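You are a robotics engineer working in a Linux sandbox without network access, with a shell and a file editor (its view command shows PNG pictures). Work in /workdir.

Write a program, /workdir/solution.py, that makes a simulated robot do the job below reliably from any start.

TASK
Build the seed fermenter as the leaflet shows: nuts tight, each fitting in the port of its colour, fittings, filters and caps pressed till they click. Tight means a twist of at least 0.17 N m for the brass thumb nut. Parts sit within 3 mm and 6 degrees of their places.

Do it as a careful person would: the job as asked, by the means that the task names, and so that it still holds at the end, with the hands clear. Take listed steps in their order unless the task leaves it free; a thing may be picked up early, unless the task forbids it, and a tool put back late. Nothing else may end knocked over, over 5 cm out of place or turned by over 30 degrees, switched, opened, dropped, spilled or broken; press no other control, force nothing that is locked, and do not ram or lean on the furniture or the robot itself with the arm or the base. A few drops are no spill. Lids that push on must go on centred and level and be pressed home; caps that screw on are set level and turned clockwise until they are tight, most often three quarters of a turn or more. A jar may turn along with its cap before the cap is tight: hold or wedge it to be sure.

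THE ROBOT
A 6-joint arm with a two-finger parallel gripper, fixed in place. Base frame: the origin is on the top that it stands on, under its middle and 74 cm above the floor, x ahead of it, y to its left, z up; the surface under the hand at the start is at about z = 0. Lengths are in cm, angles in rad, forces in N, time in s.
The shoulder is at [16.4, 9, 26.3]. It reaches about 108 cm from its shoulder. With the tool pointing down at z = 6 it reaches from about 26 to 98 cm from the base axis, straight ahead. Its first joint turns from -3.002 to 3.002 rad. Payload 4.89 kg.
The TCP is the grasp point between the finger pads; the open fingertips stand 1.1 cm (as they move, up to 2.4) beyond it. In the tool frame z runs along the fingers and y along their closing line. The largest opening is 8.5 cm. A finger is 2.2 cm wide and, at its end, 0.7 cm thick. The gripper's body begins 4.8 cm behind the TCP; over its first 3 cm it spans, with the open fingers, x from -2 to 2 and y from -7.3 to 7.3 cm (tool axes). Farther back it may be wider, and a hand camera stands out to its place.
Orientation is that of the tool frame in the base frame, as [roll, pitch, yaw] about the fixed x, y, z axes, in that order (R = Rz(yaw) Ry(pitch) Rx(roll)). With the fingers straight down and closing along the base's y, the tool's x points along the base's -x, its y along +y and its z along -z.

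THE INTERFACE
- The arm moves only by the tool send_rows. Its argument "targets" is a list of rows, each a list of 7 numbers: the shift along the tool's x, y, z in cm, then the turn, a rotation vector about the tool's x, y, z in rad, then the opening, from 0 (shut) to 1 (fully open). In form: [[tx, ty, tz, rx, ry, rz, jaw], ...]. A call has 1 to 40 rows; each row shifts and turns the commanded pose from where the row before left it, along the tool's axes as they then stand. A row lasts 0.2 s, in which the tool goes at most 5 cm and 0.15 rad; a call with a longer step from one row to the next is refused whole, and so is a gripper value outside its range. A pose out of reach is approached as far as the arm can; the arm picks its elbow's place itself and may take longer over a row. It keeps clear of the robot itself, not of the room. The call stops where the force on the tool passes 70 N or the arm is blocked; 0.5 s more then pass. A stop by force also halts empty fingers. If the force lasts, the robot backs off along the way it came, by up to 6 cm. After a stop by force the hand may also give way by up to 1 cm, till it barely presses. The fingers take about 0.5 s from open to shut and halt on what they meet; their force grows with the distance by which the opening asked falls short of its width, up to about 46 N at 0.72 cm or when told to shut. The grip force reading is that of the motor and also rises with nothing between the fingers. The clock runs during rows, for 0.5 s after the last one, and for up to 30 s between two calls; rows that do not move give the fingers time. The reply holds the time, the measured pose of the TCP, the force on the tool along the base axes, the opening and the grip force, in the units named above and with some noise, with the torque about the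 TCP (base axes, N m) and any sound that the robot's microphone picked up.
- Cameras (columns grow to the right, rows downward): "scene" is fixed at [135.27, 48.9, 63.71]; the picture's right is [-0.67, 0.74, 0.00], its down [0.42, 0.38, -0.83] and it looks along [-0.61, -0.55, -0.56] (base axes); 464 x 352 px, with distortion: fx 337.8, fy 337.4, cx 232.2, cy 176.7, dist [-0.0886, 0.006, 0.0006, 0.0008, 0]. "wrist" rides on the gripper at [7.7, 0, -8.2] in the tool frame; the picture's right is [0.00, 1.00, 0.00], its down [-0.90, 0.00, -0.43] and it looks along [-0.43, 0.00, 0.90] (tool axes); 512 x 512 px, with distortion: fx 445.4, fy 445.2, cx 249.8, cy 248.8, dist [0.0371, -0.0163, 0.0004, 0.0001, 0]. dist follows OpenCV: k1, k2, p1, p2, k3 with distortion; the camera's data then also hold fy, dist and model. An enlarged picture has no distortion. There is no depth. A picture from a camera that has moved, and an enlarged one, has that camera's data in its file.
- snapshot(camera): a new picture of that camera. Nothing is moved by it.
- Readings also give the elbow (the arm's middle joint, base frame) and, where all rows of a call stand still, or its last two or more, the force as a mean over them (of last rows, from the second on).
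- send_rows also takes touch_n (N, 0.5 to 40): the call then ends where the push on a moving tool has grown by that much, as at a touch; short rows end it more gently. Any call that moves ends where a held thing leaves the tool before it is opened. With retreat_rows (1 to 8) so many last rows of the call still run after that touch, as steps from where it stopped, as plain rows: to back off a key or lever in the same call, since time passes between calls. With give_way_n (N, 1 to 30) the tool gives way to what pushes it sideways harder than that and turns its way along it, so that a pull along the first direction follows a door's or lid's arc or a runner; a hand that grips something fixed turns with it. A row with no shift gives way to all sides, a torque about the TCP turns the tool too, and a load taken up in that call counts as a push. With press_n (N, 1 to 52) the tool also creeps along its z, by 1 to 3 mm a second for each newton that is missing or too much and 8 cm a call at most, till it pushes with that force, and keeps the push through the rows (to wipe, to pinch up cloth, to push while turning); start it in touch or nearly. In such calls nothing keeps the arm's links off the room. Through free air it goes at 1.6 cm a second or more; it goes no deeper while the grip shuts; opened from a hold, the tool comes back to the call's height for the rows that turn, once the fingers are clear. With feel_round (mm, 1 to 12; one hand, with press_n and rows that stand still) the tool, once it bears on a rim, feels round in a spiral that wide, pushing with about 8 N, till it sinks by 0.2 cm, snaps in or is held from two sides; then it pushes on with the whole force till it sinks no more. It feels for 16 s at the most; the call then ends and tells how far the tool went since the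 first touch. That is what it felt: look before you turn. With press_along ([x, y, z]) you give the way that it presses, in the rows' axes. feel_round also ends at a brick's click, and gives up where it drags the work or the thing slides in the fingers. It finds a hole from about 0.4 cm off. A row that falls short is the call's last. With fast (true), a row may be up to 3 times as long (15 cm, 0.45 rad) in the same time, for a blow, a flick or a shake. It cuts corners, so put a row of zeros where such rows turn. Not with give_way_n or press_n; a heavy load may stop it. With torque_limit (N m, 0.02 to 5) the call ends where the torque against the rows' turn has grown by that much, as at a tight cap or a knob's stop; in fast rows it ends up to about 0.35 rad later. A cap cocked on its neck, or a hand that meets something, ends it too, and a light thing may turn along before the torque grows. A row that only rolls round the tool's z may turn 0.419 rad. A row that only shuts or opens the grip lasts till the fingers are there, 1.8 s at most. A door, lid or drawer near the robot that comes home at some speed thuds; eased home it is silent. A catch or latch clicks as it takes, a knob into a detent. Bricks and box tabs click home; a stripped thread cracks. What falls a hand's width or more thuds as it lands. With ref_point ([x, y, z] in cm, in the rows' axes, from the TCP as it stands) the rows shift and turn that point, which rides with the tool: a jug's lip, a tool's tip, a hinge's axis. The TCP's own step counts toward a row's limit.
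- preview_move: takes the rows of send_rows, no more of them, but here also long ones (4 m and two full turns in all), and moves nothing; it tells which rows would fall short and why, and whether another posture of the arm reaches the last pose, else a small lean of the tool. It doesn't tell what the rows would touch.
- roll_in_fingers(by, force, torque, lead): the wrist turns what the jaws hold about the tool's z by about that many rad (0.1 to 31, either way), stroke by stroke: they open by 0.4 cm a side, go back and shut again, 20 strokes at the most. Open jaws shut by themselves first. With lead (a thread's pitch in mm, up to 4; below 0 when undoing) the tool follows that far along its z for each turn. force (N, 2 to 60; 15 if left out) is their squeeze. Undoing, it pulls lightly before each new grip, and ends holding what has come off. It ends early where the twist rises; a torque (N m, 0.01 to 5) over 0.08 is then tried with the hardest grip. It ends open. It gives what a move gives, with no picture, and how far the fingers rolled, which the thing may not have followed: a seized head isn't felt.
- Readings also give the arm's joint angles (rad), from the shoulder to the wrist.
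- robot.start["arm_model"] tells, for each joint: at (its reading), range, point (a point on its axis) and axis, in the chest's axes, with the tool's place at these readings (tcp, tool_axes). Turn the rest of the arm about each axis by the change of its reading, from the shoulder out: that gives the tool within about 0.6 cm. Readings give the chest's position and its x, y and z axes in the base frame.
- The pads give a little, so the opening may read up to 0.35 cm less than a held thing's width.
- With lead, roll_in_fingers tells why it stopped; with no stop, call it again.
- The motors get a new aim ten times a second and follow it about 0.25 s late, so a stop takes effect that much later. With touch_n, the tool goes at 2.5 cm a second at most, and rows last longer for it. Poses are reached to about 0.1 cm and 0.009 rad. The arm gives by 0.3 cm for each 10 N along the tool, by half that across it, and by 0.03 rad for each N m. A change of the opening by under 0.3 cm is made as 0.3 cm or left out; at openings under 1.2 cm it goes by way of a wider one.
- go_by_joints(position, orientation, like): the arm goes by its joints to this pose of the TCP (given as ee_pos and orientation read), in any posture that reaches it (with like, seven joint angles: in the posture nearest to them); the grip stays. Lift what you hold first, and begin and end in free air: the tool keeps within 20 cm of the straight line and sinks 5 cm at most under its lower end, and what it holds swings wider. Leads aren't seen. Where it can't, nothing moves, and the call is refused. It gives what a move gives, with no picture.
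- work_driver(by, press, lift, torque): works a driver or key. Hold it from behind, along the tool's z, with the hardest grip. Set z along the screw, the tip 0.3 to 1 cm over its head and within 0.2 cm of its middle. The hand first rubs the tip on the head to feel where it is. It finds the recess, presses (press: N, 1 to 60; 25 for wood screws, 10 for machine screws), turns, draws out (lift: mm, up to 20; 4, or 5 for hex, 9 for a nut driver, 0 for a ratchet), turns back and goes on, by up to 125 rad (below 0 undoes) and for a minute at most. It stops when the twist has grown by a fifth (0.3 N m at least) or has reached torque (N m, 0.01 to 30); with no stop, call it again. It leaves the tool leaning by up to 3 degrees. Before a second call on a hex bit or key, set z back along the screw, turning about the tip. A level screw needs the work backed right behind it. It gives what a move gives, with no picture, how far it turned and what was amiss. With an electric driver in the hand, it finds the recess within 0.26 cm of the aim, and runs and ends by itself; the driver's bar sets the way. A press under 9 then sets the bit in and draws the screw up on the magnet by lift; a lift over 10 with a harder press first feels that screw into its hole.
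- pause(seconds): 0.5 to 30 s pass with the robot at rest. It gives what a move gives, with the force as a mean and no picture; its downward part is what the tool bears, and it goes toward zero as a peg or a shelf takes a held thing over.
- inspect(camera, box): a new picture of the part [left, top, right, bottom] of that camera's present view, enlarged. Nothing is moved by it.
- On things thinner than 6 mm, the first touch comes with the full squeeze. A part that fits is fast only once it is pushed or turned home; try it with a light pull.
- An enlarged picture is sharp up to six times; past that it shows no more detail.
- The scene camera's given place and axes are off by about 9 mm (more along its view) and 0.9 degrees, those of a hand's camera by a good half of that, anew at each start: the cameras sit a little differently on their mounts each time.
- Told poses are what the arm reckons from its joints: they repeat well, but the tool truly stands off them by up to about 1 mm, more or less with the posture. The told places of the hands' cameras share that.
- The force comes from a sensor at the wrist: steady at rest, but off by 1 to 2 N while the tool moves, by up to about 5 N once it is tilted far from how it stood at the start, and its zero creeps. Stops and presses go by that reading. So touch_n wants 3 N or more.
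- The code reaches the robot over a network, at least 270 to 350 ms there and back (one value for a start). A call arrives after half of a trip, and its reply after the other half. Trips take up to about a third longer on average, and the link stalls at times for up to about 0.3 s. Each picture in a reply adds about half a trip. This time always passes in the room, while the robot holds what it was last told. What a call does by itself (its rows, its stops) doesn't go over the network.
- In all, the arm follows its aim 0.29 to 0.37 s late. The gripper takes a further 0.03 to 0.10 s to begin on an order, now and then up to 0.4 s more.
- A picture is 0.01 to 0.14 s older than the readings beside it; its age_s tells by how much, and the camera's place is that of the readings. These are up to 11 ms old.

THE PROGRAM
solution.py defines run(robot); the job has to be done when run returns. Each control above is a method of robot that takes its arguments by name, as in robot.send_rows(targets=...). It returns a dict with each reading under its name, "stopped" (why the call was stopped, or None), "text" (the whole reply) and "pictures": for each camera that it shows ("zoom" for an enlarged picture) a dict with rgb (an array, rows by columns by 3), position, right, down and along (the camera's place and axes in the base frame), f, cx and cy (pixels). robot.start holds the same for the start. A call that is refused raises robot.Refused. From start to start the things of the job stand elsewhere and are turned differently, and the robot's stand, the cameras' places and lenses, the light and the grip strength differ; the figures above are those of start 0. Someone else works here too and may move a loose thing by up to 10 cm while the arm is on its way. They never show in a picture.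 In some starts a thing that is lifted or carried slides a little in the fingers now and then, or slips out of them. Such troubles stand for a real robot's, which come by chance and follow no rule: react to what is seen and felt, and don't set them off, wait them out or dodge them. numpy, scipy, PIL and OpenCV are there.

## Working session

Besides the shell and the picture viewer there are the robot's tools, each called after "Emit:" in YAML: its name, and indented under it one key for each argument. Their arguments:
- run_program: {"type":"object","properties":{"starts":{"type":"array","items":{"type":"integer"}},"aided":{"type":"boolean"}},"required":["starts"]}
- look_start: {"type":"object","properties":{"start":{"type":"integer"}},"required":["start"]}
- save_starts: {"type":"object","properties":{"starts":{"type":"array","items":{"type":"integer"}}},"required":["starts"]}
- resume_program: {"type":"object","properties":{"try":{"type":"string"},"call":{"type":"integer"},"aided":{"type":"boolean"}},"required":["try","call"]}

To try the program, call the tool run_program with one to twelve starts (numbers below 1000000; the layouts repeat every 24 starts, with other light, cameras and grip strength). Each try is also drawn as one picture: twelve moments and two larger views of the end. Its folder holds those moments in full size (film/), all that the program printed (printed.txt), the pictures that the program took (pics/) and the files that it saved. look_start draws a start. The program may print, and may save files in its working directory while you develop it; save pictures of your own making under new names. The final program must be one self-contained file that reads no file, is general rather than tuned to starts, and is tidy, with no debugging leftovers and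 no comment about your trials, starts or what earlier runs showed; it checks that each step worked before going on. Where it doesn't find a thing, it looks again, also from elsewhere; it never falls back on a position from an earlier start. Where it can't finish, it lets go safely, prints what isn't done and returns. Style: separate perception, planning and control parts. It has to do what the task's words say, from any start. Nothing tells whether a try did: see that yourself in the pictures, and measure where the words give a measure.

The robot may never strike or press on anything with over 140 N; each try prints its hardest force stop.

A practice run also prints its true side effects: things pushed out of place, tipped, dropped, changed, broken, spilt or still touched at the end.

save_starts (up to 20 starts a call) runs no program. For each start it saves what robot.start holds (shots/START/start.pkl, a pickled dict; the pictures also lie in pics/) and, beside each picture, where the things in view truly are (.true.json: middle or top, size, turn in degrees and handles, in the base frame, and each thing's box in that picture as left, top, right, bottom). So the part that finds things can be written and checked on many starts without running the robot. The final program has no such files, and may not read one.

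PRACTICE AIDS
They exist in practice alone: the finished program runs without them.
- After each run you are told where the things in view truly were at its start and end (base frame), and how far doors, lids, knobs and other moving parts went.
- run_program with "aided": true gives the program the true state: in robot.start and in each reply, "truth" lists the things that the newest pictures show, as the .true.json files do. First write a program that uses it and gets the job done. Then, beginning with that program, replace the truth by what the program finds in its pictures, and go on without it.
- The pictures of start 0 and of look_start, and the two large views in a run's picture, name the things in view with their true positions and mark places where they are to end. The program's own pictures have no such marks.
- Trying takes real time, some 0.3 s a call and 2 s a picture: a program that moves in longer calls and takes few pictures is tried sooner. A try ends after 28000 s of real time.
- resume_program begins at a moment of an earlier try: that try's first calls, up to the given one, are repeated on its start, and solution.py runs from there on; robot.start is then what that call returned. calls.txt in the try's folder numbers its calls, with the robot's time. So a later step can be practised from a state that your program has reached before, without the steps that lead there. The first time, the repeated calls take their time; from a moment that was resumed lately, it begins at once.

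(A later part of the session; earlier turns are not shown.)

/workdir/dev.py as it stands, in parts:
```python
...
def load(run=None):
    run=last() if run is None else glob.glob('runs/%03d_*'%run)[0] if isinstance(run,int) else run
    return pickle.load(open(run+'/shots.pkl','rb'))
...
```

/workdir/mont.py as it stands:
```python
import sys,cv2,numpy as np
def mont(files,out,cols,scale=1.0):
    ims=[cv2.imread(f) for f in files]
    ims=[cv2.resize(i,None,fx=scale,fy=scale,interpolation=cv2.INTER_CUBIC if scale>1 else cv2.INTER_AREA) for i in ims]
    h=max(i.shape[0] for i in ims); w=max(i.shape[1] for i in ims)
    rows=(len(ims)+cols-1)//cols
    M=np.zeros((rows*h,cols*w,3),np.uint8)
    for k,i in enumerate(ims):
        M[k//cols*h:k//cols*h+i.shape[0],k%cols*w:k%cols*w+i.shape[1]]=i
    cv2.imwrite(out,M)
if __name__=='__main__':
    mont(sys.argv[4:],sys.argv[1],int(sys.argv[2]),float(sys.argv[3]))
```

Emit:
run_program:
  starts: [12,13,14,15,16,17,18,19,20,21,22,23]

```text
start 12: the program ran to its end; ended at 522 s after 226 calls; force stops 0; side effects: none; picture: runs/038_start12/film.png
truly, at the start (base frame, cm): fermenter vessel middle [71.5, 0.8, 7.5], turned -164.0 degrees; steel turbine middle [75.9, 14.9, 1.2], turned -175.0 degrees; white spacer sleeve middle [94.8, 14.3, 1.0], turned 151.0 degrees; teal impeller middle [97.8, 8.5, 1.2], turned 155.0 degrees; red seal ring middle [110.2, -2.3, 0.6], turned -163.0 degrees; beige head plate middle [92.7, -4.8, 1.7], turned 161.0 degrees; purple spindle cap middle [108.9, 10.8, 0.7], turned -158.0 degrees; brass thumb nut middle [58.7, 6.2, 0.9], turned 169.0 degrees; brass thumb nut middle [55.8, -5.4, 0.9], turned -150.0 degrees; brass thumb nut middle [51.6, -0.5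, 0.9], turned -144.0 degrees; red acidity probe middle [32.8, -13.4, 7.1], turned 174.0 degrees; blue oxygen probe middle [50.3, -15.2, 7.1], turned 174.0 degrees; yellow temperature sensor middle [37.2, -13.8, 7.0], turned 174.0 degrees; green air sparger middle [28.4, -12.9, 7.5], turned 174.0 degrees; orange sample pipe middle [45.9, -14.8, 7.0], turned 174.0 degrees; black blanking bung middle [54.7, -15.7, 9.8], turned 174.0 degrees
truly, at the end (base frame, cm): fermenter vessel middle [71.5, 0.8, 7.5], turned -164.0 degrees; steel turbine middle [71.5, 0.7, 5.2], turned 132.0 degrees; teal impeller middle [71.6, 1.0, 9.6], turned 77.0 degrees; red seal ring middle [110.2, -2.3, 0.6], turned -163.0 degrees; beige head plate middle [92.7, -4.8, 1.7], turned 161.0 degrees; purple spindle cap middle [117.5, 6.2, 0.7], turned -155.0 degrees; brass thumb nut middle [58.7, 6.2, 0.9], turned 169.0 degrees; brass thumb nut middle [55.8, -5.4, 0.9], turned -150.0 degrees; brass thumb nut middle [51.6, -0.5, 0.9], turned -144.0 degrees; red acidity probe middle [32.8, -13.4, 7.1], turned 174.0 degrees; blue oxygen probe middle [50.3, -15.2, 7.1], turned 174.0 degrees; yellow temperature sensor middle [37.2, -13.8, 7.0], turned 174.0 degrees; green air sparger middle [28.4, -12.9, 7.5], turned 174.0 degrees; orange sample pipe middle [45.9, -14.8, 7.0], turned 174.0 degrees; black blanking bung middle [54.7, -15.7, 9.8], turned 174.0 degrees; green inlet filter middle [65.7, 16.2, 1.5], turned -159.0 degrees
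Stopped, as the spindle cap cannot be reached. Not done: spindle cap, seal ring, head plate, thumb nut, blanking bung, acidity probe, oxygen probe, temperature sensor, air sparger, sample pipe, condenser, sample cap, inlet filter, exhaust filter.

start 13: the program ran to its end; ended at 1489 s after 784 calls; force stops 0; side effects: none; picture: runs/038_start13/film.png
truly, at the start (base frame, cm): fermenter vessel middle [70.9, 0.5, 7.5], turned -169.0 degrees; steel turbine middle [84.9, 14.5, 1.2], turned -153.0 degrees; white spacer sleeve middle [88.3, 6.7, 1.0], turned -142.0 degrees; teal impeller middle [97.3, 9.2, 1.2], turned 143.0 degrees; red seal ring middle [110.7, -5.2, 0.6], turned 170.0 degrees; beige head plate middle [93.5, -5.4, 1.7], turned 166.0 degrees; purple spindle cap middle [98.6, 16.6, 0.7], turned -174.0 degrees; brass thumb nut middle [71.6, 16.0, 0.9], turned -159.0 degrees; brass thumb nut middle [55.5, -8.7, 0.9], turned 154.0 degrees; brass thumb nut middle [48.3, 14.0, 0.9], turned 174.0 degrees; red acidity probe middle [35.5, -20.1, 7.1], turned -172.0 degrees; blue oxygen probe middle [52.9, -17.5, 7.1], turned -172.0 degrees; green air sparger middle [31.2, -20.7, 7.5], turned -172.0 degrees; orange sample pipe middle [48.6, -18.1, 7.0], turned -172.0 degrees; black blanking bung middle [57.3, -16.8, 9.8], turned -172.0 degrees; green inlet filter middle [55.6, 12.4, 1.5], turned -166.0 degrees
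truly, at the end (base frame, cm): fermenter vessel middle [70.8, 0.6, 7.5], turned -169.0 degrees; steel turbine middle [70.8, 0.6, 5.2], turned -171.0 degrees; beige head plate middle [71.0, -0.4, 14.5], turned -169.0 degrees; brass thumb nut middle [76.2, 4.4, 14.8], turned -168.0 degrees; brass thumb nut middle [72.0, -5.9, 14.8], turned 140.0 degrees; brass thumb nut middle [64.4, 2.2, 14.8], turned 77.0 degrees; red acidity probe middle [73.1, -2.1, 11.9], turned -115.0 degrees; blue oxygen probe middle [69.6, -2.7, 11.9], turned -156.0 degrees; yellow temperature sensor middle [74.2, 1.3, 11.8], turned -131.0 degrees; orange sample pipe middle [72.0, 3.9, 11.8], turned -141.0 degrees; black blanking bung middle [68.5, 3.3, 14.5], turned -151.0 degrees; green inlet filter middle [67.4, 0.0, 19.6], turned 175.0 degrees; orange sample cap middle [72.0, 3.9, 17.9], turned 171.0 degrees; finned condenser middle [70.8, 0.6, 18.2], turned -135.0 degrees; white exhaust filter middle [70.8, 0.6, 22.4], turned -156.0 degrees
The fermenter is built.

start 14: the program ran to its end; ended at 683 s after 307 calls; force stops 0; side effects: ws nut2 on the floor; picture: runs/038_start14/film.png
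truly, at the start (base frame, cm): fermenter vessel middle [69.5, -0.8, 7.5], turned -175.0 degrees; steel turbine middle [94.0, -0.3, 1.2], turned 156.0 degrees; white spacer sleeve middle [87.2, 2.1, 1.0], turned -147.0 degrees; teal impeller middle [99.6, 9.8, 1.2], turned -171.0 degrees; red seal ring middle [107.7, -2.2, 0.6], turned 170.0 degrees; beige head plate middle [90.2, -15.4, 1.7], turned -171.0 degrees; purple spindle cap middle [109.1, 13.1, 0.7], turned 166.0 degrees; brass thumb nut middle [67.5, 14.9, 0.9], turned 154.0 degrees; brass thumb nut middle [53.3, 5.0, 0.9], turned -161.0 degrees; brass thumb nut middle [52.8, 14.9, 0.9], turned -161.0 degrees; red acidity probe middle [31.8, -11.7, 7.1], turned -169.0 degrees; blue oxygen probe middle [49.0, -8.2, 7.1], turned -169.0 degrees; yellow temperature sensor middle [36.1, -10.9, 7.0], turned -169.0 degrees; green air sparger middle [27.5, -12.6, 7.5], turned -169.0 degrees; orange sample pipe middle [44.7, -9.1, 7.0], turned -169.0 degrees; black blanking bung middle [53.4, -7.4, 9.8], turned -169.0 degrees
truly, at the end (base frame, cm): fermenter vessel middle [69.5, -0.8, 7.5], turned -176.0 degrees; steel turbine middle [69.5, -0.8, 5.2], turned 119.0 degrees; teal impeller middle [69.2, -0.9, 9.6], turned -178.0 degrees; beige head plate middle [69.6, -1.8, 14.5], turned -176.0 degrees; brass thumb nut middle [67.5, 14.9, 0.9], turned 154.0 degrees; brass thumb nut middle [70.0, -7.4, 15.4], turned -171.0 degrees; brass thumb nut middle [47.2, 58.5, -73.0], turned 154.0 degrees; red acidity probe middle [31.8, -11.7, 7.1], turned -169.0 degrees; blue oxygen probe middle [49.0, -8.2, 7.1], turned -169.0 degrees; yellow temperature sensor middle [36.1, -10.9, 7.0], turned -169.0 degrees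; green air sparger middle [27.5, -12.6, 7.5], turned -169.0 degrees; orange sample pipe middle [44.7, -9.1, 7.0], turned -169.0 degrees; black blanking bung middle [53.4, -7.4, 9.8], turned -169.0 degrees; green inlet filter middle [59.8, 12.3, 1.5], turned 159.0 degrees; orange sample cap middle [56.8, 17.3, 0.9], turned 163.0 degrees; finned condenser middle [40.4, -10.0, 11.2], turned -169.0 degrees
Stopped, as the thumb nut is not found. Not done: thumb nut, blanking bung, acidity probe, oxygen probe, temperature sensor, air sparger, sample pipe, condenser, sample cap, inlet filter, exhaust filter.

start 15: the program ran to its end; ended at 1523 s after 801 calls; force stops 0; side effects: none; picture: runs/038_start15/film.png
truly, at the start (base frame, cm): fermenter vessel middle [75.2, -4.6, 7.5], turned 176.0 degrees; steel turbine middle [80.1, 10.3, 1.2], turned -180.0 degrees; white spacer sleeve middle [87.1, 6.0, 1.0], turned 152.0 degrees; teal impeller middle [97.1, 13.6, 1.2], turned -153.0 degrees; red seal ring middle [110.5, -3.5, 0.6], turned 163.0 degrees; beige head plate middle [94.5, -9.8, 1.7], turned 176.0 degrees; brass thumb nut middle [57.6, -6.4, 0.9], turned 165.0 degrees; brass thumb nut middle [59.6, 0.1, 0.9], turned -152.0 degrees; brass thumb nut middle [55.2, 2.4, 0.9], turned 176.0 degrees; red acidity probe middle [40.1, -20.9, 7.1], turned -165.0 degrees; blue oxygen probe middle [57.1, -16.4, 7.1], turned -165.0 degrees; yellow temperature sensor middle [44.3, -19.8, 7.0], turned -165.0 degrees; green air sparger middle [35.8, -22.0, 7.5], turned -165.0 degrees; orange sample pipe middle [52.8, -17.5, 7.0], turned -165.0 degrees; black blanking bung middle [61.3, -15.3, 9.8], turned -165.0 degrees; green inlet filter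 middle [46.9, -3.0, 1.5], turned -141.0 degrees
truly, at the end (base frame, cm): fermenter vessel middle [75.2, -4.6, 7.5], turned 175.0 degrees; beige head plate middle [75.0, -5.6, 14.5], turned 175.0 degrees; brass thumb nut middle [74.6, -11.2, 14.8], turned 82.0 degrees; brass thumb nut middle [69.4, -1.4, 14.8], turned 34.0 degrees; brass thumb nut middle [81.3, -2.3, 14.8], turned -179.0 degrees; red acidity probe middle [76.6, -7.8, 11.9], turned -130.0 degrees; blue oxygen probe middle [73.1, -7.5, 11.9], turned -160.0 degrees; yellow temperature sensor middle [78.6, -4.9, 11.8], turned -136.0 degrees; green air sparger middle [71.6, -4.3, 12.3], turned -121.0 degrees; orange sample pipe middle [77.1, -1.7, 11.8], turned -145.0 degrees; black blanking bung middle [73.6, -1.4, 14.5], turned -151.0 degrees; green inlet filter middle [71.6, -4.3, 19.6], turned -142.0 degrees; orange sample cap middle [77.1, -1.7, 17.9], turned -150.0 degrees; finned condenser middle [75.1, -4.6, 18.2], turned -141.0 degrees; white exhaust filter middle [75.1, -4.6, 22.4], turned -167.0 degrees; probe holder middle [48.6, -18.6, 4.6], turned -165.0 degrees
The fermenter is built.

start 16: the program ran to its end; ended at 1494 s after 766 calls; force stops 0; side effects: none; picture: runs/038_start16/film.png
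truly, at the start (base frame, cm): fermenter vessel middle [71.9, -7.2, 7.5], turned 161.0 degrees; steel turbine middle [83.1, 11.9, 1.2], turned -143.0 degrees; white spacer sleeve middle [92.3, 11.8, 1.0], turned 150.0 degrees; teal impeller middle [97.9, 5.6, 1.2], turned -156.0 degrees; red seal ring middle [109.2, -3.4, 0.6], turned 179.0 degrees; beige head plate middle [91.7, -9.1, 1.7], turned -174.0 degrees; purple spindle cap middle [97.1, 14.5, 0.7], turned 155.0 degrees; brass thumb nut middle [64.0, 10.5, 0.9], turned -149.0 degrees; brass thumb nut middle [52.6, 0.5, 0.9], turned 153.0 degrees; brass thumb nut middle [48.9, 5.3, 0.9], turned 170.0 degrees; red acidity probe middle [30.6, -12.5, 7.1], turned -165.0 degrees; blue oxygen probe middle [47.6, -8.0, 7.1], turned -165.0 degrees; yellow temperature sensor middle [34.9, -11.4, 7.0], turned -165.0 degrees; green air sparger middle [26.4, -13.7, 7.5], turned -165.0 degrees; orange sample pipe middle [43.4, -9.1, 7.0], turned -165.0 degrees; black blanking bung middle [51.9, -6.9, 9.8], turned -165.0 degrees
truly, at the end (base frame, cm): fermenter vessel middle [71.8, -7.2, 7.5], turned 162.0 degrees; steel turbine middle [71.8, -7.2, 5.2], turned -137.0 degrees; beige head plate middle [71.4, -8.2, 14.5], turned 161.0 degrees; brass thumb nut middle [78.4, -6.5, 14.8], turned -159.0 degrees; brass thumb nut middle [69.7, -13.5, 14.8], turned 73.0 degrees; brass thumb nut middle [67.0, -2.7, 14.8], turned -28.0 degrees; red acidity probe middle [72.4, -10.7, 11.9], turned -134.0 degrees; yellow temperature sensor middle [75.1, -8.4, 11.8], turned -139.0 degrees; green air sparger middle [68.4, -6.1, 12.3], turned -118.0 degrees; orange sample pipe middle [74.4, -5.0, 11.8], turned -149.0 degrees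; black blanking bung middle [71.0, -3.8, 14.5], turned -169.0 degrees; green inlet filter middle [68.4, -6.1, 19.5], turned 132.0 degrees; orange sample cap middle [74.4, -5.0, 17.9], turned -177.0 degrees; finned condenser middle [71.7, -7.3, 18.2], turned -149.0 degrees; white exhaust filter middle [71.7, -7.3, 22.4], turned 144.0 degrees
The fermenter is built.

start 17: the program ran to its end; ended at 1398 s after 796 calls; force stops 0; side effects: none; picture: runs/038_start17/film.png
truly, at the start (base frame, cm): fermenter vessel middle [71.3, -2.2, 7.5], turned 164.0 degrees; steel turbine middle [84.6, 12.6, 1.2], turned -178.0 degrees; white spacer sleeve middle [86.5, 7.2, 1.0], turned -160.0 degrees; teal impeller middle [97.5, 12.2, 1.2], turned 147.0 degrees; red seal ring middle [109.2, -0.3, 0.6], turned -154.0 degrees; beige head plate middle [90.7, -5.3, 1.7], turned 173.0 degrees; purple spindle cap middle [105.4, 14.0, 0.7], turned 160.0 degrees; brass thumb nut middle [63.8, 12.7, 0.9], turned -160.0 degrees; brass thumb nut middle [53.7, 3.3, 0.9], turned 150.0 degrees; brass thumb nut middle [49.1, 5.1, 0.9], turned 175.0 degrees; red acidity probe middle [31.7, -9.7, 7.1], turned 177.0 degrees; blue oxygen probe middle [49.3, -10.7, 7.1], turned 177.0 degrees; yellow temperature sensor middle [36.1, -9.9, 7.0], turned 177.0 degrees; green air sparger middle [27.3, -9.4, 7.5], turned 177.0 degrees; orange sample pipe middle [44.9, -10.4, 7.0], turned 177.0 degrees; black blanking bung middle [53.7, -11.0, 9.8], turned 177.0 degrees
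truly, at the end (base frame, cm): fermenter vessel middle [71.2, -2.2, 7.5], turned 164.0 degrees; steel turbine middle [71.2, -2.2, 5.2], turned 162.0 degrees; beige head plate middle [70.9, -3.1, 14.5], turned 164.0 degrees; brass thumb nut middle [77.7, -1.2, 14.8], turned -167.0 degrees; brass thumb nut middle [69.4, -8.5, 14.8], turned 123.0 degrees; brass thumb nut middle [66.3, 2.2, 14.8], turned 117.0 degrees; red acidity probe middle [72.0, -5.6, 11.9], turned -145.0 degrees; blue oxygen probe middle [68.6, -4.6, 11.9], turned -175.0 degrees; yellow temperature sensor middle [74.5, -3.1, 11.8], turned -155.0 degrees; green air sparger middle [67.8, -1.2, 12.3], turned -136.0 degrees; orange sample pipe middle [73.7, 0.3, 11.8], turned -160.0 degrees; black blanking bung middle [70.3, 1.2, 14.5], turned -168.0 degrees; green inlet filter middle [67.8, -1.2, 19.6], turned 177.0 degrees; orange sample cap middle [73.7, 0.3, 17.9], turned -162.0 degrees; finned condenser middle [71.2, -2.2, 18.2], turned -156.0 degrees; white exhaust filter middle [71.2, -2.2, 22.4], turned 150.0 degrees
The fermenter is built.

start 18: the program ran to its end; ended at 1439 s after 755 calls; force stops 0; side effects: none; picture: runs/038_start18/film.png
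truly, at the start (base frame, cm): fermenter vessel middle [72.6, -5.8, 7.5], turned 170.0 degrees; steel turbine middle [78.9, 10.4, 1.2], turned -180.0 degrees; white spacer sleeve middle [92.9, 17.1, 1.0], turned -172.0 degrees; teal impeller middle [100.9, 14.8, 1.2], turned -172.0 degrees; red seal ring middle [110.0, 1.4, 0.6], turned -152.0 degrees; beige head plate middle [92.1, -6.1, 1.7], turned -171.0 degrees; purple spindle cap middle [94.9, 13.2, 0.7], turned -148.0 degrees; brass thumb nut middle [59.6, 1.8, 0.9], turned 155.0 degrees; brass thumb nut middle [62.5, 8.7, 0.9], turned -180.0 degrees; brass thumb nut middle [47.6, 5.1, 0.9], turned -172.0 degrees; red acidity probe middle [32.8, -16.2, 7.1], turned -179.0 degrees; blue oxygen probe middle [50.4, -15.8, 7.1], turned -179.0 degrees; yellow temperature sensor middle [37.2, -16.1, 7.0], turned -179.0 degrees; green air sparger middle [28.4, -16.3, 7.5], turned -179.0 degrees; orange sample pipe middle [46.0, -15.9, 7.0], turned -179.0 degrees; black blanking bung middle [54.8, -15.7, 9.8], turned -179.0 degrees
truly, at the end (base frame, cm): fermenter vessel middle [72.5, -5.8, 7.5], turned 170.0 degrees; steel turbine middle [72.6, -5.8, 5.2], turned 167.0 degrees; beige head plate middle [72.3, -6.8, 14.5], turned 170.0 degrees; brass thumb nut middle [71.4, -12.3, 14.8], turned 59.0 degrees; brass thumb nut middle [78.9, -4.1, 14.8], turned 174.0 degrees; brass thumb nut middle [67.1, -2.0, 14.8], turned 9.0 degrees; red acidity probe middle [73.7, -9.1, 11.9], turned -134.0 degrees; yellow temperature sensor middle [76.0, -6.4, 11.8], turned -144.0 degrees; green air sparger middle [69.1, -5.2, 12.3], turned -129.0 degrees; orange sample pipe middle [74.8, -3.1, 11.8], turned -153.0 degrees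; black blanking bung middle [71.3, -2.5, 14.5], turned -159.0 degrees; green inlet filter middle [69.1, -5.2, 19.6], turned 152.0 degrees; orange sample cap middle [74.8, -3.1, 17.9], turned -161.0 degrees; finned condenser middle [72.5, -5.8, 18.2], turned -148.0 degrees; white exhaust filter middle [72.5, -5.8, 22.4], turned 154.0 degrees
The fermenter is built.

start 19: the program ran to its end; ended at 1502 s after 769 calls; force stops 0; side effects: none; picture: runs/038_start19/film.png
truly, at the start (base frame, cm): fermenter vessel middle [69.9, -5.3, 7.5], turned 175.0 degrees; steel turbine middle [80.0, 8.7, 1.2], turned 169.0 degrees; white spacer sleeve middle [93.3, 5.5, 1.0], turned -175.0 degrees; teal impeller middle [88.7, 5.0, 1.2], turned 174.0 degrees; red seal ring middle [106.4, -1.7, 0.6], turned -168.0 degrees; beige head plate middle [90.4, -9.9, 1.7], turned -176.0 degrees; purple spindle cap middle [93.4, 10.0, 0.7], turned -145.0 degrees; brass thumb nut middle [57.0, -1.5, 0.9], turned -164.0 degrees; brass thumb nut middle [51.2, -3.2, 0.9], turned -178.0 degrees; brass thumb nut middle [44.5, 4.3, 0.9], turned 152.0 degrees; red acidity probe middle [32.0, -16.0, 7.1], turned -169.0 degrees; blue oxygen probe middle [49.3, -12.5, 7.1], turned -169.0 degrees; yellow temperature sensor middle [36.3, -15.1, 7.0], turned -169.0 degrees; orange sample pipe middle [45.0, -13.4, 7.0], turned -169.0 degrees; black blanking bung middle [53.6, -11.6, 9.8], turned -169.0 degrees; green inlet filter middle [65.0, 12.5, 1.5], turned -156.0 degrees
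truly, at the end (base frame, cm): fermenter vessel middle [69.9, -5.5, 7.5], turned 173.0 degrees; beige head plate middle [69.7, -6.5, 14.5], turned 173.0 degrees; brass thumb nut middle [69.1, -12.0, 14.8], turned 103.0 degrees; brass thumb nut middle [76.1, -3.4, 14.8], turned -169.0 degrees; brass thumb nut middle [64.2, -2.0, 14.8], turned -18.0 degrees; red acidity probe middle [71.2, -8.7, 11.9], turned -125.0 degrees; blue oxygen probe middle [67.7, -8.3, 11.9], turned -155.0 degrees; yellow temperature sensor middle [73.3, -5.9, 11.8], turned -150.0 degrees; green air sparger middle [66.3, -5.1, 12.3], turned -120.0 degrees; orange sample pipe middle [71.9, -2.7, 11.8], turned -146.0 degrees; black blanking bung middle [68.4, -2.3, 14.5], turned -156.0 degrees; green inlet filter middle [66.3, -5.1, 19.5], turned -177.0 degrees; orange sample cap middle [71.9, -2.7, 17.9], turned -160.0 degrees; finned condenser middle [69.8, -5.5, 18.2], turned -140.0 degrees; white exhaust filter middle [69.8, -5.5, 22.4], turned 138.0 degrees; probe holder middle [40.6, -14.2, 4.6], turned -168.0 degrees
The fermenter is built.

start 20: the program ran to its end; ended at 1447 s after 777 calls; force stops 0; side effects: none; picture: runs/038_start20/film.png
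truly, at the start (base frame, cm): fermenter vessel middle [71.0, -5.0, 7.5], turned -165.0 degrees; steel turbine middle [78.6, 9.3, 1.2], turned -144.0 degrees; white spacer sleeve middle [88.1, 13.7, 1.0], turned 175.0 degrees; teal impeller middle [85.9, 5.2, 1.2], turned 144.0 degrees; red seal ring middle [111.2, 1.2, 0.6], turned 162.0 degrees; beige head plate middle [93.4, -9.8, 1.7], turned -157.0 degrees; purple spindle cap middle [107.5, 11.3, 0.7], turned 178.0 degrees; brass thumb nut middle [64.8, 12.8, 0.9], turned 162.0 degrees; brass thumb nut middle [50.3, 6.6, 0.9], turned -170.0 degrees; brass thumb nut middle [41.8, 3.8, 0.9], turned -158.0 degrees; red acidity probe middle [30.8, -7.0, 7.1], turned 170.0 degrees; blue oxygen probe middle [48.2, -10.1, 7.1], turned 170.0 degrees; yellow temperature sensor middle [35.2, -7.8, 7.0], turned 170.0 degrees; green air sparger middle [26.5, -6.2, 7.5], turned 170.0 degrees; orange sample pipe middle [43.8, -9.3, 7.0], turned 170.0 degrees; black blanking bung middle [52.5, -10.9, 9.8], turned 170.0 degrees
truly, at the end (base frame, cm): fermenter vessel middle [70.9, -5.0, 7.5], turned -165.0 degrees; steel turbine middle [70.9, -5.0, 5.2], turned -165.0 degrees; white spacer sleeve middle [70.9, -5.0, 7.4], turned 159.0 degrees; beige head plate middle [71.1, -6.0, 14.5], turned -165.0 degrees; brass thumb nut middle [72.6, -11.4, 14.8], turned 58.0 degrees; brass thumb nut middle [76.0, -0.8, 14.8], turned -165.0 degrees; brass thumb nut middle [64.4, -3.8, 14.8], turned 23.0 degrees; red acidity probe middle [73.4, -7.5, 11.9], turned -160.0 degrees; blue oxygen probe middle [70.0, -8.4, 11.9], turned -166.0 degrees; yellow temperature sensor middle [74.3, -4.2, 11.8], turned -166.0 degrees; green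 air sparger middle [67.5, -6.0, 12.3], turned -161.0 degrees; orange sample pipe middle [71.8, -1.7, 11.8], turned -106.0 degrees; black blanking bung middle [68.4, -2.6, 14.5], turned -171.0 degrees; green inlet filter middle [67.5, -6.0, 19.6], turned -178.0 degrees; orange sample cap middle [71.8, -1.7, 17.9], turned -173.0 degrees; finned condenser middle [70.9, -5.1, 18.2], turned -170.0 degrees
The fermenter is built.

start 21: the program ran to its end; ended at 1439 s after 767 calls; force stops 0; side effects: none; picture: runs/038_start21/film.png
truly, at the start (base frame, cm): fermenter vessel middle [72.3, -3.1, 7.5], turned 171.0 degrees; steel turbine middle [72.4, 13.9, 1.2], turned 147.0 degrees; white spacer sleeve middle [82.4, 15.7, 1.0], turned -176.0 degrees; teal impeller middle [98.1, 11.7, 1.2], turned -154.0 degrees; red seal ring middle [110.5, -5.2, 0.6], turned -170.0 degrees; beige head plate middle [94.4, -1.4, 1.7], turned -174.0 degrees; purple spindle cap middle [107.2, 11.0, 0.7], turned -172.0 degrees; brass thumb nut middle [64.9, 9.5, 0.9], turned -141.0 degrees; brass thumb nut middle [64.3, 16.4, 0.9], turned -166.0 degrees; brass thumb nut middle [54.0, 4.2, 0.9], turned -171.0 degrees; red acidity probe middle [31.9, -7.9, 7.1], turned -173.0 degrees; blue oxygen probe middle [49.4, -5.7, 7.1], turned -173.0 degrees; yellow temperature sensor middle [36.3, -7.3, 7.0], turned -173.0 degrees; green air sparger middle [27.5, -8.4, 7.5], turned -173.0 degrees; orange sample pipe middle [45.0, -6.3, 7.0], turned -173.0 degrees; black blanking bung middle [53.7, -5.2, 9.8], turned -173.0 degrees
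truly, at the end (base frame, cm): fermenter vessel middle [72.2, -3.1, 7.5], turned 170.0 degrees; steel turbine middle [72.2, -3.1, 5.2], turned 110.0 degrees; beige head plate middle [72.0, -4.1, 14.5], turned 169.0 degrees; brass thumb nut middle [66.8, 0.7, 14.8], turned 13.0 degrees; brass thumb nut middle [78.6, -1.4, 14.8], turned -177.0 degrees; brass thumb nut middle [71.0, -9.6, 14.8], turned 110.0 degrees; red acidity probe middle [73.3, -6.4, 11.9], turned -139.0 degrees; yellow temperature sensor middle [75.6, -3.8, 11.8], turned -149.0 degrees; green air sparger middle [68.7, -2.5, 12.3], turned -132.0 degrees; orange sample pipe middle [74.4, -0.5, 11.8], turned -98.0 degrees; black blanking bung middle [71.0, 0.2, 14.5], turned -164.0 degrees; green inlet filter middle [68.7, -2.5, 19.5], turned 180.0 degrees; orange sample cap middle [74.4, -0.5, 17.9], turned -162.0 degrees; finned condenser middle [72.1, -3.1, 18.2], turned -102.0 degrees; white exhaust filter middle [72.1, -3.1, 22.4], turned -146.0 degrees; probe holder middle [40.6, -6.7, 4.6], turned -173.0 degrees
The fermenter is built.

start 22: the program ran to its end; ended at 1545 s after 818 calls; force stops 0; side effects: none; picture: runs/038_start22/film.png
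truly, at the start (base frame, cm): fermenter vessel middle [72.2, -7.0, 7.5], turned -151.0 degrees; steel turbine middle [82.8, 14.9, 1.2], turned -179.0 degrees; white spacer sleeve middle [79.4, 7.3, 1.0], turned 172.0 degrees; teal impeller middle [97.8, 12.0, 1.2], turned 164.0 degrees; red seal ring middle [109.8, -3.4, 0.6], turned -175.0 degrees; beige head plate middle [94.5, -2.8, 1.7], turned -174.0 degrees; purple spindle cap middle [110.0, 14.0, 0.7], turned -147.0 degrees; brass thumb nut middle [68.2, 12.0, 0.9], turned 156.0 degrees; brass thumb nut middle [57.1, 3.5, 0.9], turned 174.0 degrees; brass thumb nut middle [50.4, 1.3, 0.9], turned -159.0 degrees; red acidity probe middle [32.1, -6.9, 7.1], turned 173.0 degrees; blue oxygen probe middle [49.6, -9.1, 7.1], turned 173.0 degrees; yellow temperature sensor middle [36.5, -7.5, 7.0], turned 173.0 degrees; green air sparger middle [27.8, -6.4, 7.5], turned 173.0 degrees; orange sample pipe middle [45.2, -8.5, 7.0], turned 173.0 degrees; black blanking bung middle [54.0, -9.6, 9.8], turned 173.0 degrees
truly, at the end (base frame, cm): fermenter vessel middle [72.2, -7.0, 7.5], turned -151.0 degrees; steel turbine middle [72.2, -7.0, 5.2], turned 151.0 degrees; beige head plate middle [72.6, -8.0, 14.5], turned -152.0 degrees; brass thumb nut middle [76.1, -1.7, 14.8], turned 146.0 degrees; brass thumb nut middle [75.3, -12.8, 14.8], turned 114.0 degrees; brass thumb nut middle [65.6, -7.4, 14.8], turned 20.0 degrees; red acidity probe middle [75.1, -8.9, 11.9], turned -98.0 degrees; blue oxygen probe middle [72.0, -10.6, 11.9], turned -178.0 degrees; yellow temperature sensor middle [75.2, -5.4, 11.8], turned -159.0 degrees; orange sample pipe middle [72.2, -3.6, 11.8], turned -149.0 degrees; black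 blanking bung middle [69.1, -5.3, 14.5], turned -179.0 degrees; green inlet filter middle [69.0, -8.8, 19.6], turned 161.0 degrees; orange sample cap middle [72.2, -3.6, 17.9], turned -154.0 degrees; finned condenser middle [72.1, -7.1, 18.2], turned -169.0 degrees; white exhaust filter middle [72.1, -7.1, 22.4], turned 158.0 degrees
The fermenter is built.

start 23: the program ran to its end; ended at 1511 s after 793 calls; force stops 0; side effects: none; picture: runs/038_start23/film.png
truly, at the start (base frame, cm): fermenter vessel middle [71.1, -8.1, 7.5], turned -170.0 degrees; steel turbine middle [76.2, 6.3, 1.2], turned 164.0 degrees; white spacer sleeve middle [83.4, 12.9, 1.0], turned 179.0 degrees; teal impeller middle [94.6, 5.8, 1.2], turned -166.0 degrees; red seal ring middle [107.6, -9.3, 0.6], turned 170.0 degrees; beige head plate middle [91.1, -10.3, 1.7], turned 169.0 degrees; purple spindle cap middle [103.8, 15.2, 0.7], turned -171.0 degrees; brass thumb nut middle [57.8, 5.3, 0.9], turned -165.0 degrees; brass thumb nut middle [47.9, -2.1, 0.9], turned 178.0 degrees; brass thumb nut middle [52.8, 2.5, 0.9], turned -164.0 degrees; blue oxygen probe middle [51.0, -16.1, 7.1], turned 166.0 degrees; yellow temperature sensor middle [38.2, -12.9, 7.0], turned 166.0 degrees; green air sparger middle [29.7, -10.7, 7.5], turned 166.0 degrees; orange sample pipe middle [46.8, -15.0, 7.0], turned 166.0 degrees; black blanking bung middle [55.3, -17.2, 9.8], turned 166.0 degrees; green inlet filter middle [65.9, 5.9, 1.5], turned 149.0 degrees
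truly, at the end (base frame, cm): fermenter vessel middle [71.0, -8.1, 7.5], turned -170.0 degrees; beige head plate middle [71.1, -9.1, 14.5], turned -170.0 degrees; brass thumb nut middle [76.4, -4.3, 14.8], turned -165.0 degrees; brass thumb nut middle [64.6, -6.4, 14.8], turned 120.0 degrees; brass thumb nut middle [72.1, -14.6, 14.8], turned 173.0 degrees; red acidity probe middle [73.2, -10.8, 11.9], turned -113.0 degrees; blue oxygen probe middle [69.7, -11.4, 11.9], turned 171.0 degrees; yellow temperature sensor middle [74.4, -7.5, 11.8], turned -169.0 degrees; green air sparger middle [67.5, -8.8, 12.3], turned -152.0 degrees; orange sample pipe middle [72.1, -4.9, 11.8], turned -172.0 degrees; black blanking bung middle [68.7, -5.5, 14.5], turned -179.0 degrees; green inlet filter middle [67.5, -8.8, 19.6], turned 134.0 degrees; orange sample cap middle [72.1, -4.9, 17.9], turned 173.0 degrees; finned condenser middle [70.9, -8.1, 18.2], turned -170.0 degrees; white exhaust filter middle [70.9, -8.1, 22.4], turned 152.0 degrees
The fermenter is built.
```

View /workdir/runs/038_start12/film.png

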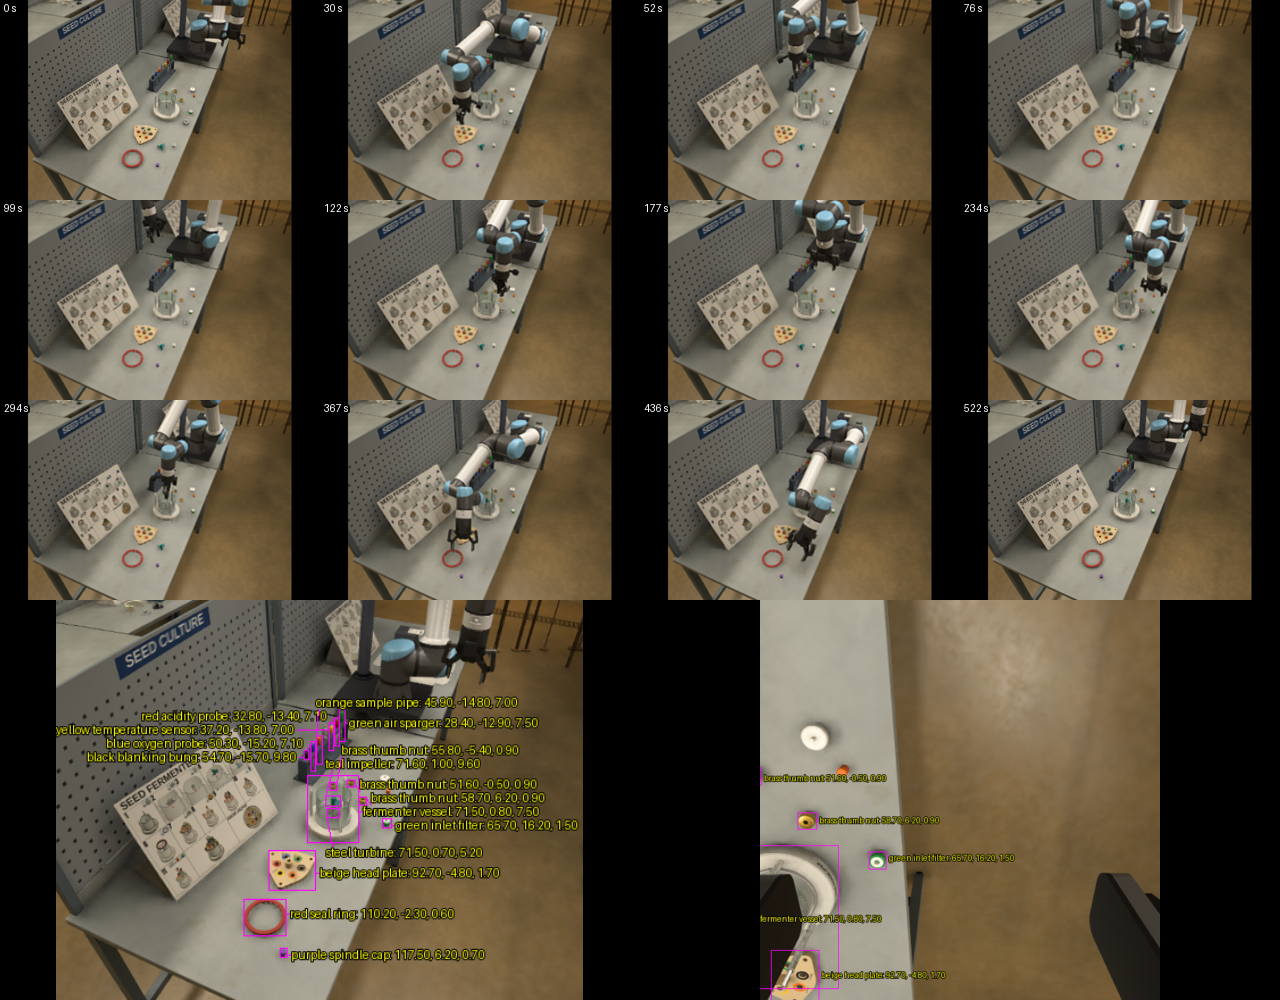

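```bash
cd /workdir; sed -n 1,3p runs/038_start14/calls.txt | cut -c1-200; sed -n 232,275p runs/038_start14/calls.txt | cut -c1-170; ls runs/038_start14/pics | wc -l
```

```text
1 1.2 s send_rows
2 3.2 s send_rows
3 3.5 s inspect
232 381.0 s inspect
233 392.8 s send_rows
234 393.1 s inspect
235 400.5 s send_rows
236 400.9 s inspect
237 410.5 s send_rows
238 410.8 s inspect
239 418.8 s send_rows
240 419.1 s inspect
241 420.1 s inspect
242 429.0 s send_rows
243 429.4 s inspect
244 439.1 s send_rows
245 439.4 s inspect
246 449.8 s send_rows
247 450.1 s inspect
248 451.1 s inspect
249 455.0 s inspect
250 461.8 s send_rows
251 462.1 s inspect
252 463.1 s inspect
253 468.7 s send_rows
254 469.1 s inspect
255 470.1 s inspect
256 473.7 s inspect
257 479.1 s inspect
258 480.9 s inspect
259 488.8 s send_rows
260 489.1 s inspect
261 500.9 s send_rows
262 501.2 s inspect
263 513.0 s send_rows
264 513.2 s inspect
265 527.1 s send_rows
266 527.4 s inspect
267 535.1 s send_rows
268 535.5 s inspect
269 536.5 s inspect
270 543.3 s send_rows
271 543.7 s inspect
272 553.5 s send_rows
273 553.9 s inspect
274 567.5 s send_rows
275 568.0 s inspect
310
```

Emit:
save_starts:
  starts: [12,13,14,15,16,17,18,19,20,21,22,23]

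```text
shots/12: start.pkl, pics/000_scene.true.json, pics/000_wrist.true.json
shots/13: start.pkl, pics/000_scene.true.json, pics/000_wrist.true.json
shots/14: start.pkl, pics/000_scene.true.json, pics/000_wrist.true.json
shots/15: start.pkl, pics/000_scene.true.json, pics/000_wrist.true.json
shots/16: start.pkl, pics/000_scene.true.json, pics/000_wrist.true.json
shots/17: start.pkl, pics/000_scene.true.json, pics/000_wrist.true.json
shots/18: start.pkl, pics/000_scene.true.json, pics/000_wrist.true.json
shots/19: start.pkl, pics/000_scene.true.json, pics/000_wrist.true.json
shots/20: start.pkl, pics/000_scene.true.json, pics/000_wrist.true.json
shots/21: start.pkl, pics/000_scene.true.json, pics/000_wrist.true.json
shots/22: start.pkl, pics/000_scene.true.json, pics/000_wrist.true.json
shots/23: start.pkl, pics/000_scene.true.json, pics/000_wrist.true.json
```

```bash
cd /workdir && sed -n 208,236p runs/038_start14/calls.txt | tr '\n' ';'; echo; ls runs/038_start14/pics | tail -90 | grep png | tr '\n' ' '; python3 - <<'E'
import pickle,numpy as np
np.set_printoptions(precision=2,suppress=True)
for s in (0,1,2,3,12,13,14,15,16,17):
    st=pickle.load(open(f'/workdir/shots/{s}/start.pkl','rb')); m=st['arm_model']
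    print(s,np.add(st['chest position'],m['point'][0]), np.array(m['range'])[[0,1,3,4,5,6]].round(2).tolist() if s==12 else '')
E
```

```text
208 338.3 s send_rows;209 338.6 s inspect;210 340.8 s send_rows;211 342.4 s send_rows;212 344.1 s send_rows;213 344.5 s inspect;214 346.4 s send_rows;215 349.6 s send_rows;216 349.9 s inspect;217 352.6 s send_rows;218 354.5 s send_rows;219 354.9 s inspect;220 356.6 s send_rows;221 358.7 s send_rows;222 359.0 s inspect;223 361.3 s send_rows;224 363.0 s send_rows;225 364.8 s send_rows;226 366.5 s send_rows;227 368.0 s send_rows;228 368.4 s inspect;229 369.5 s inspect;230 373.0 s inspect;231 380.6 s send_rows;232 381.0 s inspect;233 392.8 s send_rows;234 393.1 s inspect;235 400.5 s send_rows;236 400.9 s inspect;
270_zoom.png 273_zoom.png 275_zoom.png 277_zoom.png 280_zoom.png 281_zoom.png 283_zoom.png 285_zoom.png 288_zoom.png 289_zoom.png 290_zoom.png 292_zoom.png 293_zoom.png 295_zoom.png 296_zoom.png 297_zoom.png 299_zoom.png 300_zoom.png 302_zoom.png 305_zoom.png 307_zoom.png 309_zoom.png 312_zoom.png 313_zoom.png 315_zoom.png 317_zoom.png 320_zoom.png 321_zoom.png 323_zoom.png 325_zoom.png 327_zoom.png 328_zoom.png 329_zoom.png 330_zoom.png 331_zoom.png 334_zoom.png 336_zoom.png 338_zoom.png 340_zoom.png 343_zoom.png 344_zoom.png 345_zoom.png 347_zoom.png 349_zoom.png 351_zoom.png 0 [ 6.   0.  26.3] 
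1 [ 5.99 -0.01 26.3 ] 
2 [ 6.   -0.01 26.31] 
3 [ 6.   0.  26.3] 
12 [ 6.   0.  26.3] [[-2.97, 2.97], [-1.66, 1.95], [0.03, 2.86], [-1.15, 4.76], [-2.97, 2.97], [-3.05, 3.05]]
13 [ 5.99  0.   26.31] 
14 [ 6.   -0.01 26.29] 
15 [ 6.01  0.01 26.29] 
16 [ 6.01  0.02 26.31] 
17 [ 5.99  0.   26.3 ] 
```

```bash
cd /workdir && python3 mont.py v/a.png 4 0.6 $(for n in 209 213 216 219 222 228 229 230; do ls runs/038_start14/pics/* | grep png | awk -v n=$n 'NR>0' >/dev/null; done; ls runs/038_start14/pics/*_zoom.png | awk -F/ '{split($NF,a,"_"); if (a[1]>=236 && a[1]<=277) print}' | tail -12) ; ls runs/038_start14/pics/*_zoom.png | awk -F/ '{split($NF,a,"_"); if (a[1]>=236 && a[1]<=277) print a[1]}' | tail -12 | tr '\n' ' '; for r in 031 032 036 037; do for d in runs/${r}_start*; do grep -H -A40 "TROUBLE" $d/log.txt | grep -E "TROUBLE|EXAMINE" | sed -E 's/runs.0//; s/.log.txt//; s/ +/ /g' | cut -c1-140; done; done | head -70
```

```text
245 249 253 256 259 266 267 268 270 273 275 277 31_start24:[217|376] !! TROUBLE the thumb nut is not where it was
31_start24-[227|411] EXAMINE thumb nut [65.2 12.2 1.1] lean 73 low -0.10 q 0.67 []
31_start24-[252|483] EXAMINE thumb nut [89.1 4.5 0.7] lean 0 low -0.13 q 0.77 []
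31_start24:[396|1464] !! TROUBLE a nut does not get tight
31_start26:[447|1900] !! TROUBLE the blanking bung does not go into its place
31_start29:[126|222] !! TROUBLE the spindle cap is not where it was
31_start29-[136|251] EXAMINE spindle cap [107.5 9.4 0.7] lean 180 low -0.05 q 0.88 []
31_start29-[161|312] EXAMINE spindle cap [93.6 10.9 0.7] lean 90 low -0.09 q 0.81 []
31_start29-[186|366] EXAMINE spindle cap [93.9 10.5 0.6] lean 0 low -0.08 q 0.87 []
31_start29:[262|523] !! TROUBLE the thumb nut is not where it was
31_start29-[272|559] EXAMINE thumb nut [64.1 8.5 1.1] lean 90 low -0.11 q 0.63 []
31_start29-[297|625] EXAMINE thumb nut [94.3 9.5 0.8] lean 0 low -0.08 q 0.66 []
31_start29:[804|3046] !! TROUBLE the exhaust filter is not where it was
31_start29-[814|3086] EXAMINE exhaust filter [48.4 3.8 1.4] lean 0 low -0.08 q 0.84 []
31_start32:[717|2517] !! TROUBLE the exhaust filter is not where it was
31_start32-[727|2559] EXAMINE exhaust filter [49.3 7.8 1.4] lean 0 low -0.09 q 0.88 []
31_start34:[196|376] !! TROUBLE the head plate does not sit down
31_start34:[203|384] !! TROUBLE the head plate is not where it was
31_start34:[218|408] !! TROUBLE the head plate does not sit down
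31_start34:[225|416] !! TROUBLE the head plate is not where it was
31_start34:[240|444] !! TROUBLE the head plate does not sit down
31_start34:[247|454] !! TROUBLE the head plate is not where it was
31_start35:[23|39] !! TROUBLE the camera could not be calibrated
32_start50:[135|221] !! TROUBLE the spindle cap is not where it was
32_start50-[145|249] EXAMINE spindle cap [84.4 4.5 0.6] lean 89 low -0.13 q 0.82 []
32_start50:[155|269] !! TROUBLE the spindle cap is not where it was
32_start50-[165|310] EXAMINE spindle cap [88. 1.9 0.6] lean 90 low -0.11 q 0.82 []
32_start50-[190|382] EXAMINE spindle cap [94.1 9.4 0.6] lean 0 low -0.10 q 0.89 []
32_start50:[301|595] !! TROUBLE the thumb nut is not where it was
32_start50-[311|629] EXAMINE thumb nut [61. -0.4 0.7] lean 174 low -0.28 q 0.67 []
32_start50-[328|689] EXAMINE thumb nut [57.5 -1.7 0.6] lean 176 low -0.32 q 0.71 []
32_start50-[353|747] EXAMINE thumb nut [89.1 -6. 1.1] lean 88 low -0.09 q 0.68 []
32_start51:[204|378] !! TROUBLE the thumb nut is not where it was
32_start51-[214|426] EXAMINE thumb nut [61. 0.5 0.8] lean 0 low -0.10 q 0.80 []
32_start52:[156|280] !! TROUBLE the seal ring is not where it was
32_start52-[166|349] EXAMINE seal ring [109.5 -5.5 0.5] lean 0 low -0.10 q 0.85 []
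32_start52:[711|2738] !! TROUBLE the sample pipe is not where it was
32_start52-[721|2778] EXAMINE sample pipe [47.7 -9.1 11.1] lean 0 low 0.75 q 0.75 []
32_start54:[76|124] !! TROUBLE the turbine is not where it was
32_start54:[91|146] !! TROUBLE the sleeve is not where it was
32_start54-[101|170] EXAMINE sleeve [72.4 8.7 0.6] lean 93 low -0.21 q 0.80 []
32_start54:[111|186] !! TROUBLE the sleeve is not where it was
32_start54-[123|214] EXAMINE sleeve None q 0.34 []
32_start54-[137|254] EXAMINE sleeve None q 0.33 []
32_start54-[151|315] EXAMINE sleeve None q 0.36 []
32_start54-[155|340] EXAMINE sleeve None q 0.38 []
32_start54-[164|380] EXAMINE sleeve None q 0.36 []
32_start54-[168|396] EXAMINE sleeve None q 0.25 []
32_start54:[196|482] !! TROUBLE the sleeve cannot be reached
32_start54-[208|518] EXAMINE sleeve None q 0.20 []
32_start54-[212|534] EXAMINE sleeve None q 0.32 []
32_start54-[221|565] EXAMINE sleeve None q 0.25 []
32_start54-[225|578] EXAMINE sleeve [ 70.4 -10.4 4.4] lean 90 low 3.62 q 0.45 []
32_start54:[225|583] !! TROUBLE the sleeve cannot be reached
32_start54-[237|612] EXAMINE sleeve [ 72.9 -18.8 1.5] lean 91 low 0.71 q 0.42 []
32_start54-[255|660] EXAMINE sleeve None q 0.37 []
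32_start54-[274|702] EXAMINE sleeve None q 0.43 []
32_start54:[311|800] !! TROUBLE the sleeve cannot be reached
32_start54-[323|832] EXAMINE sleeve None q 0.21 []
32_start54-[327|847] EXAMINE sleeve None q 0.36 []
32_start54-[336|875] EXAMINE sleeve None q 0.25 []
32_start54-[364|942] EXAMINE sleeve None q 0.00 []
32_start54-[373|962] EXAMINE sleeve None q 0.52 []
32_start54-[377|973] EXAMINE sleeve None q 0.70 []
32_start54:[397|1025] !! TROUBLE the sleeve is not found
32_start55:[157|284] !! TROUBLE the seal ring is not where it was
32_start55-[167|354] EXAMINE seal ring [108.9 -0.4 0.5] lean 0 low -0.12 q 0.80 []
32_start56:[138|215] !! TROUBLE the spindle cap is not where it was
32_start56-[148|238] EXAMINE spindle cap [102.6 11.7 0.6] lean 0 low -0.13 q 0.89 []
32_start57:[157|281] !! TROUBLE the seal ring is not where it was
```

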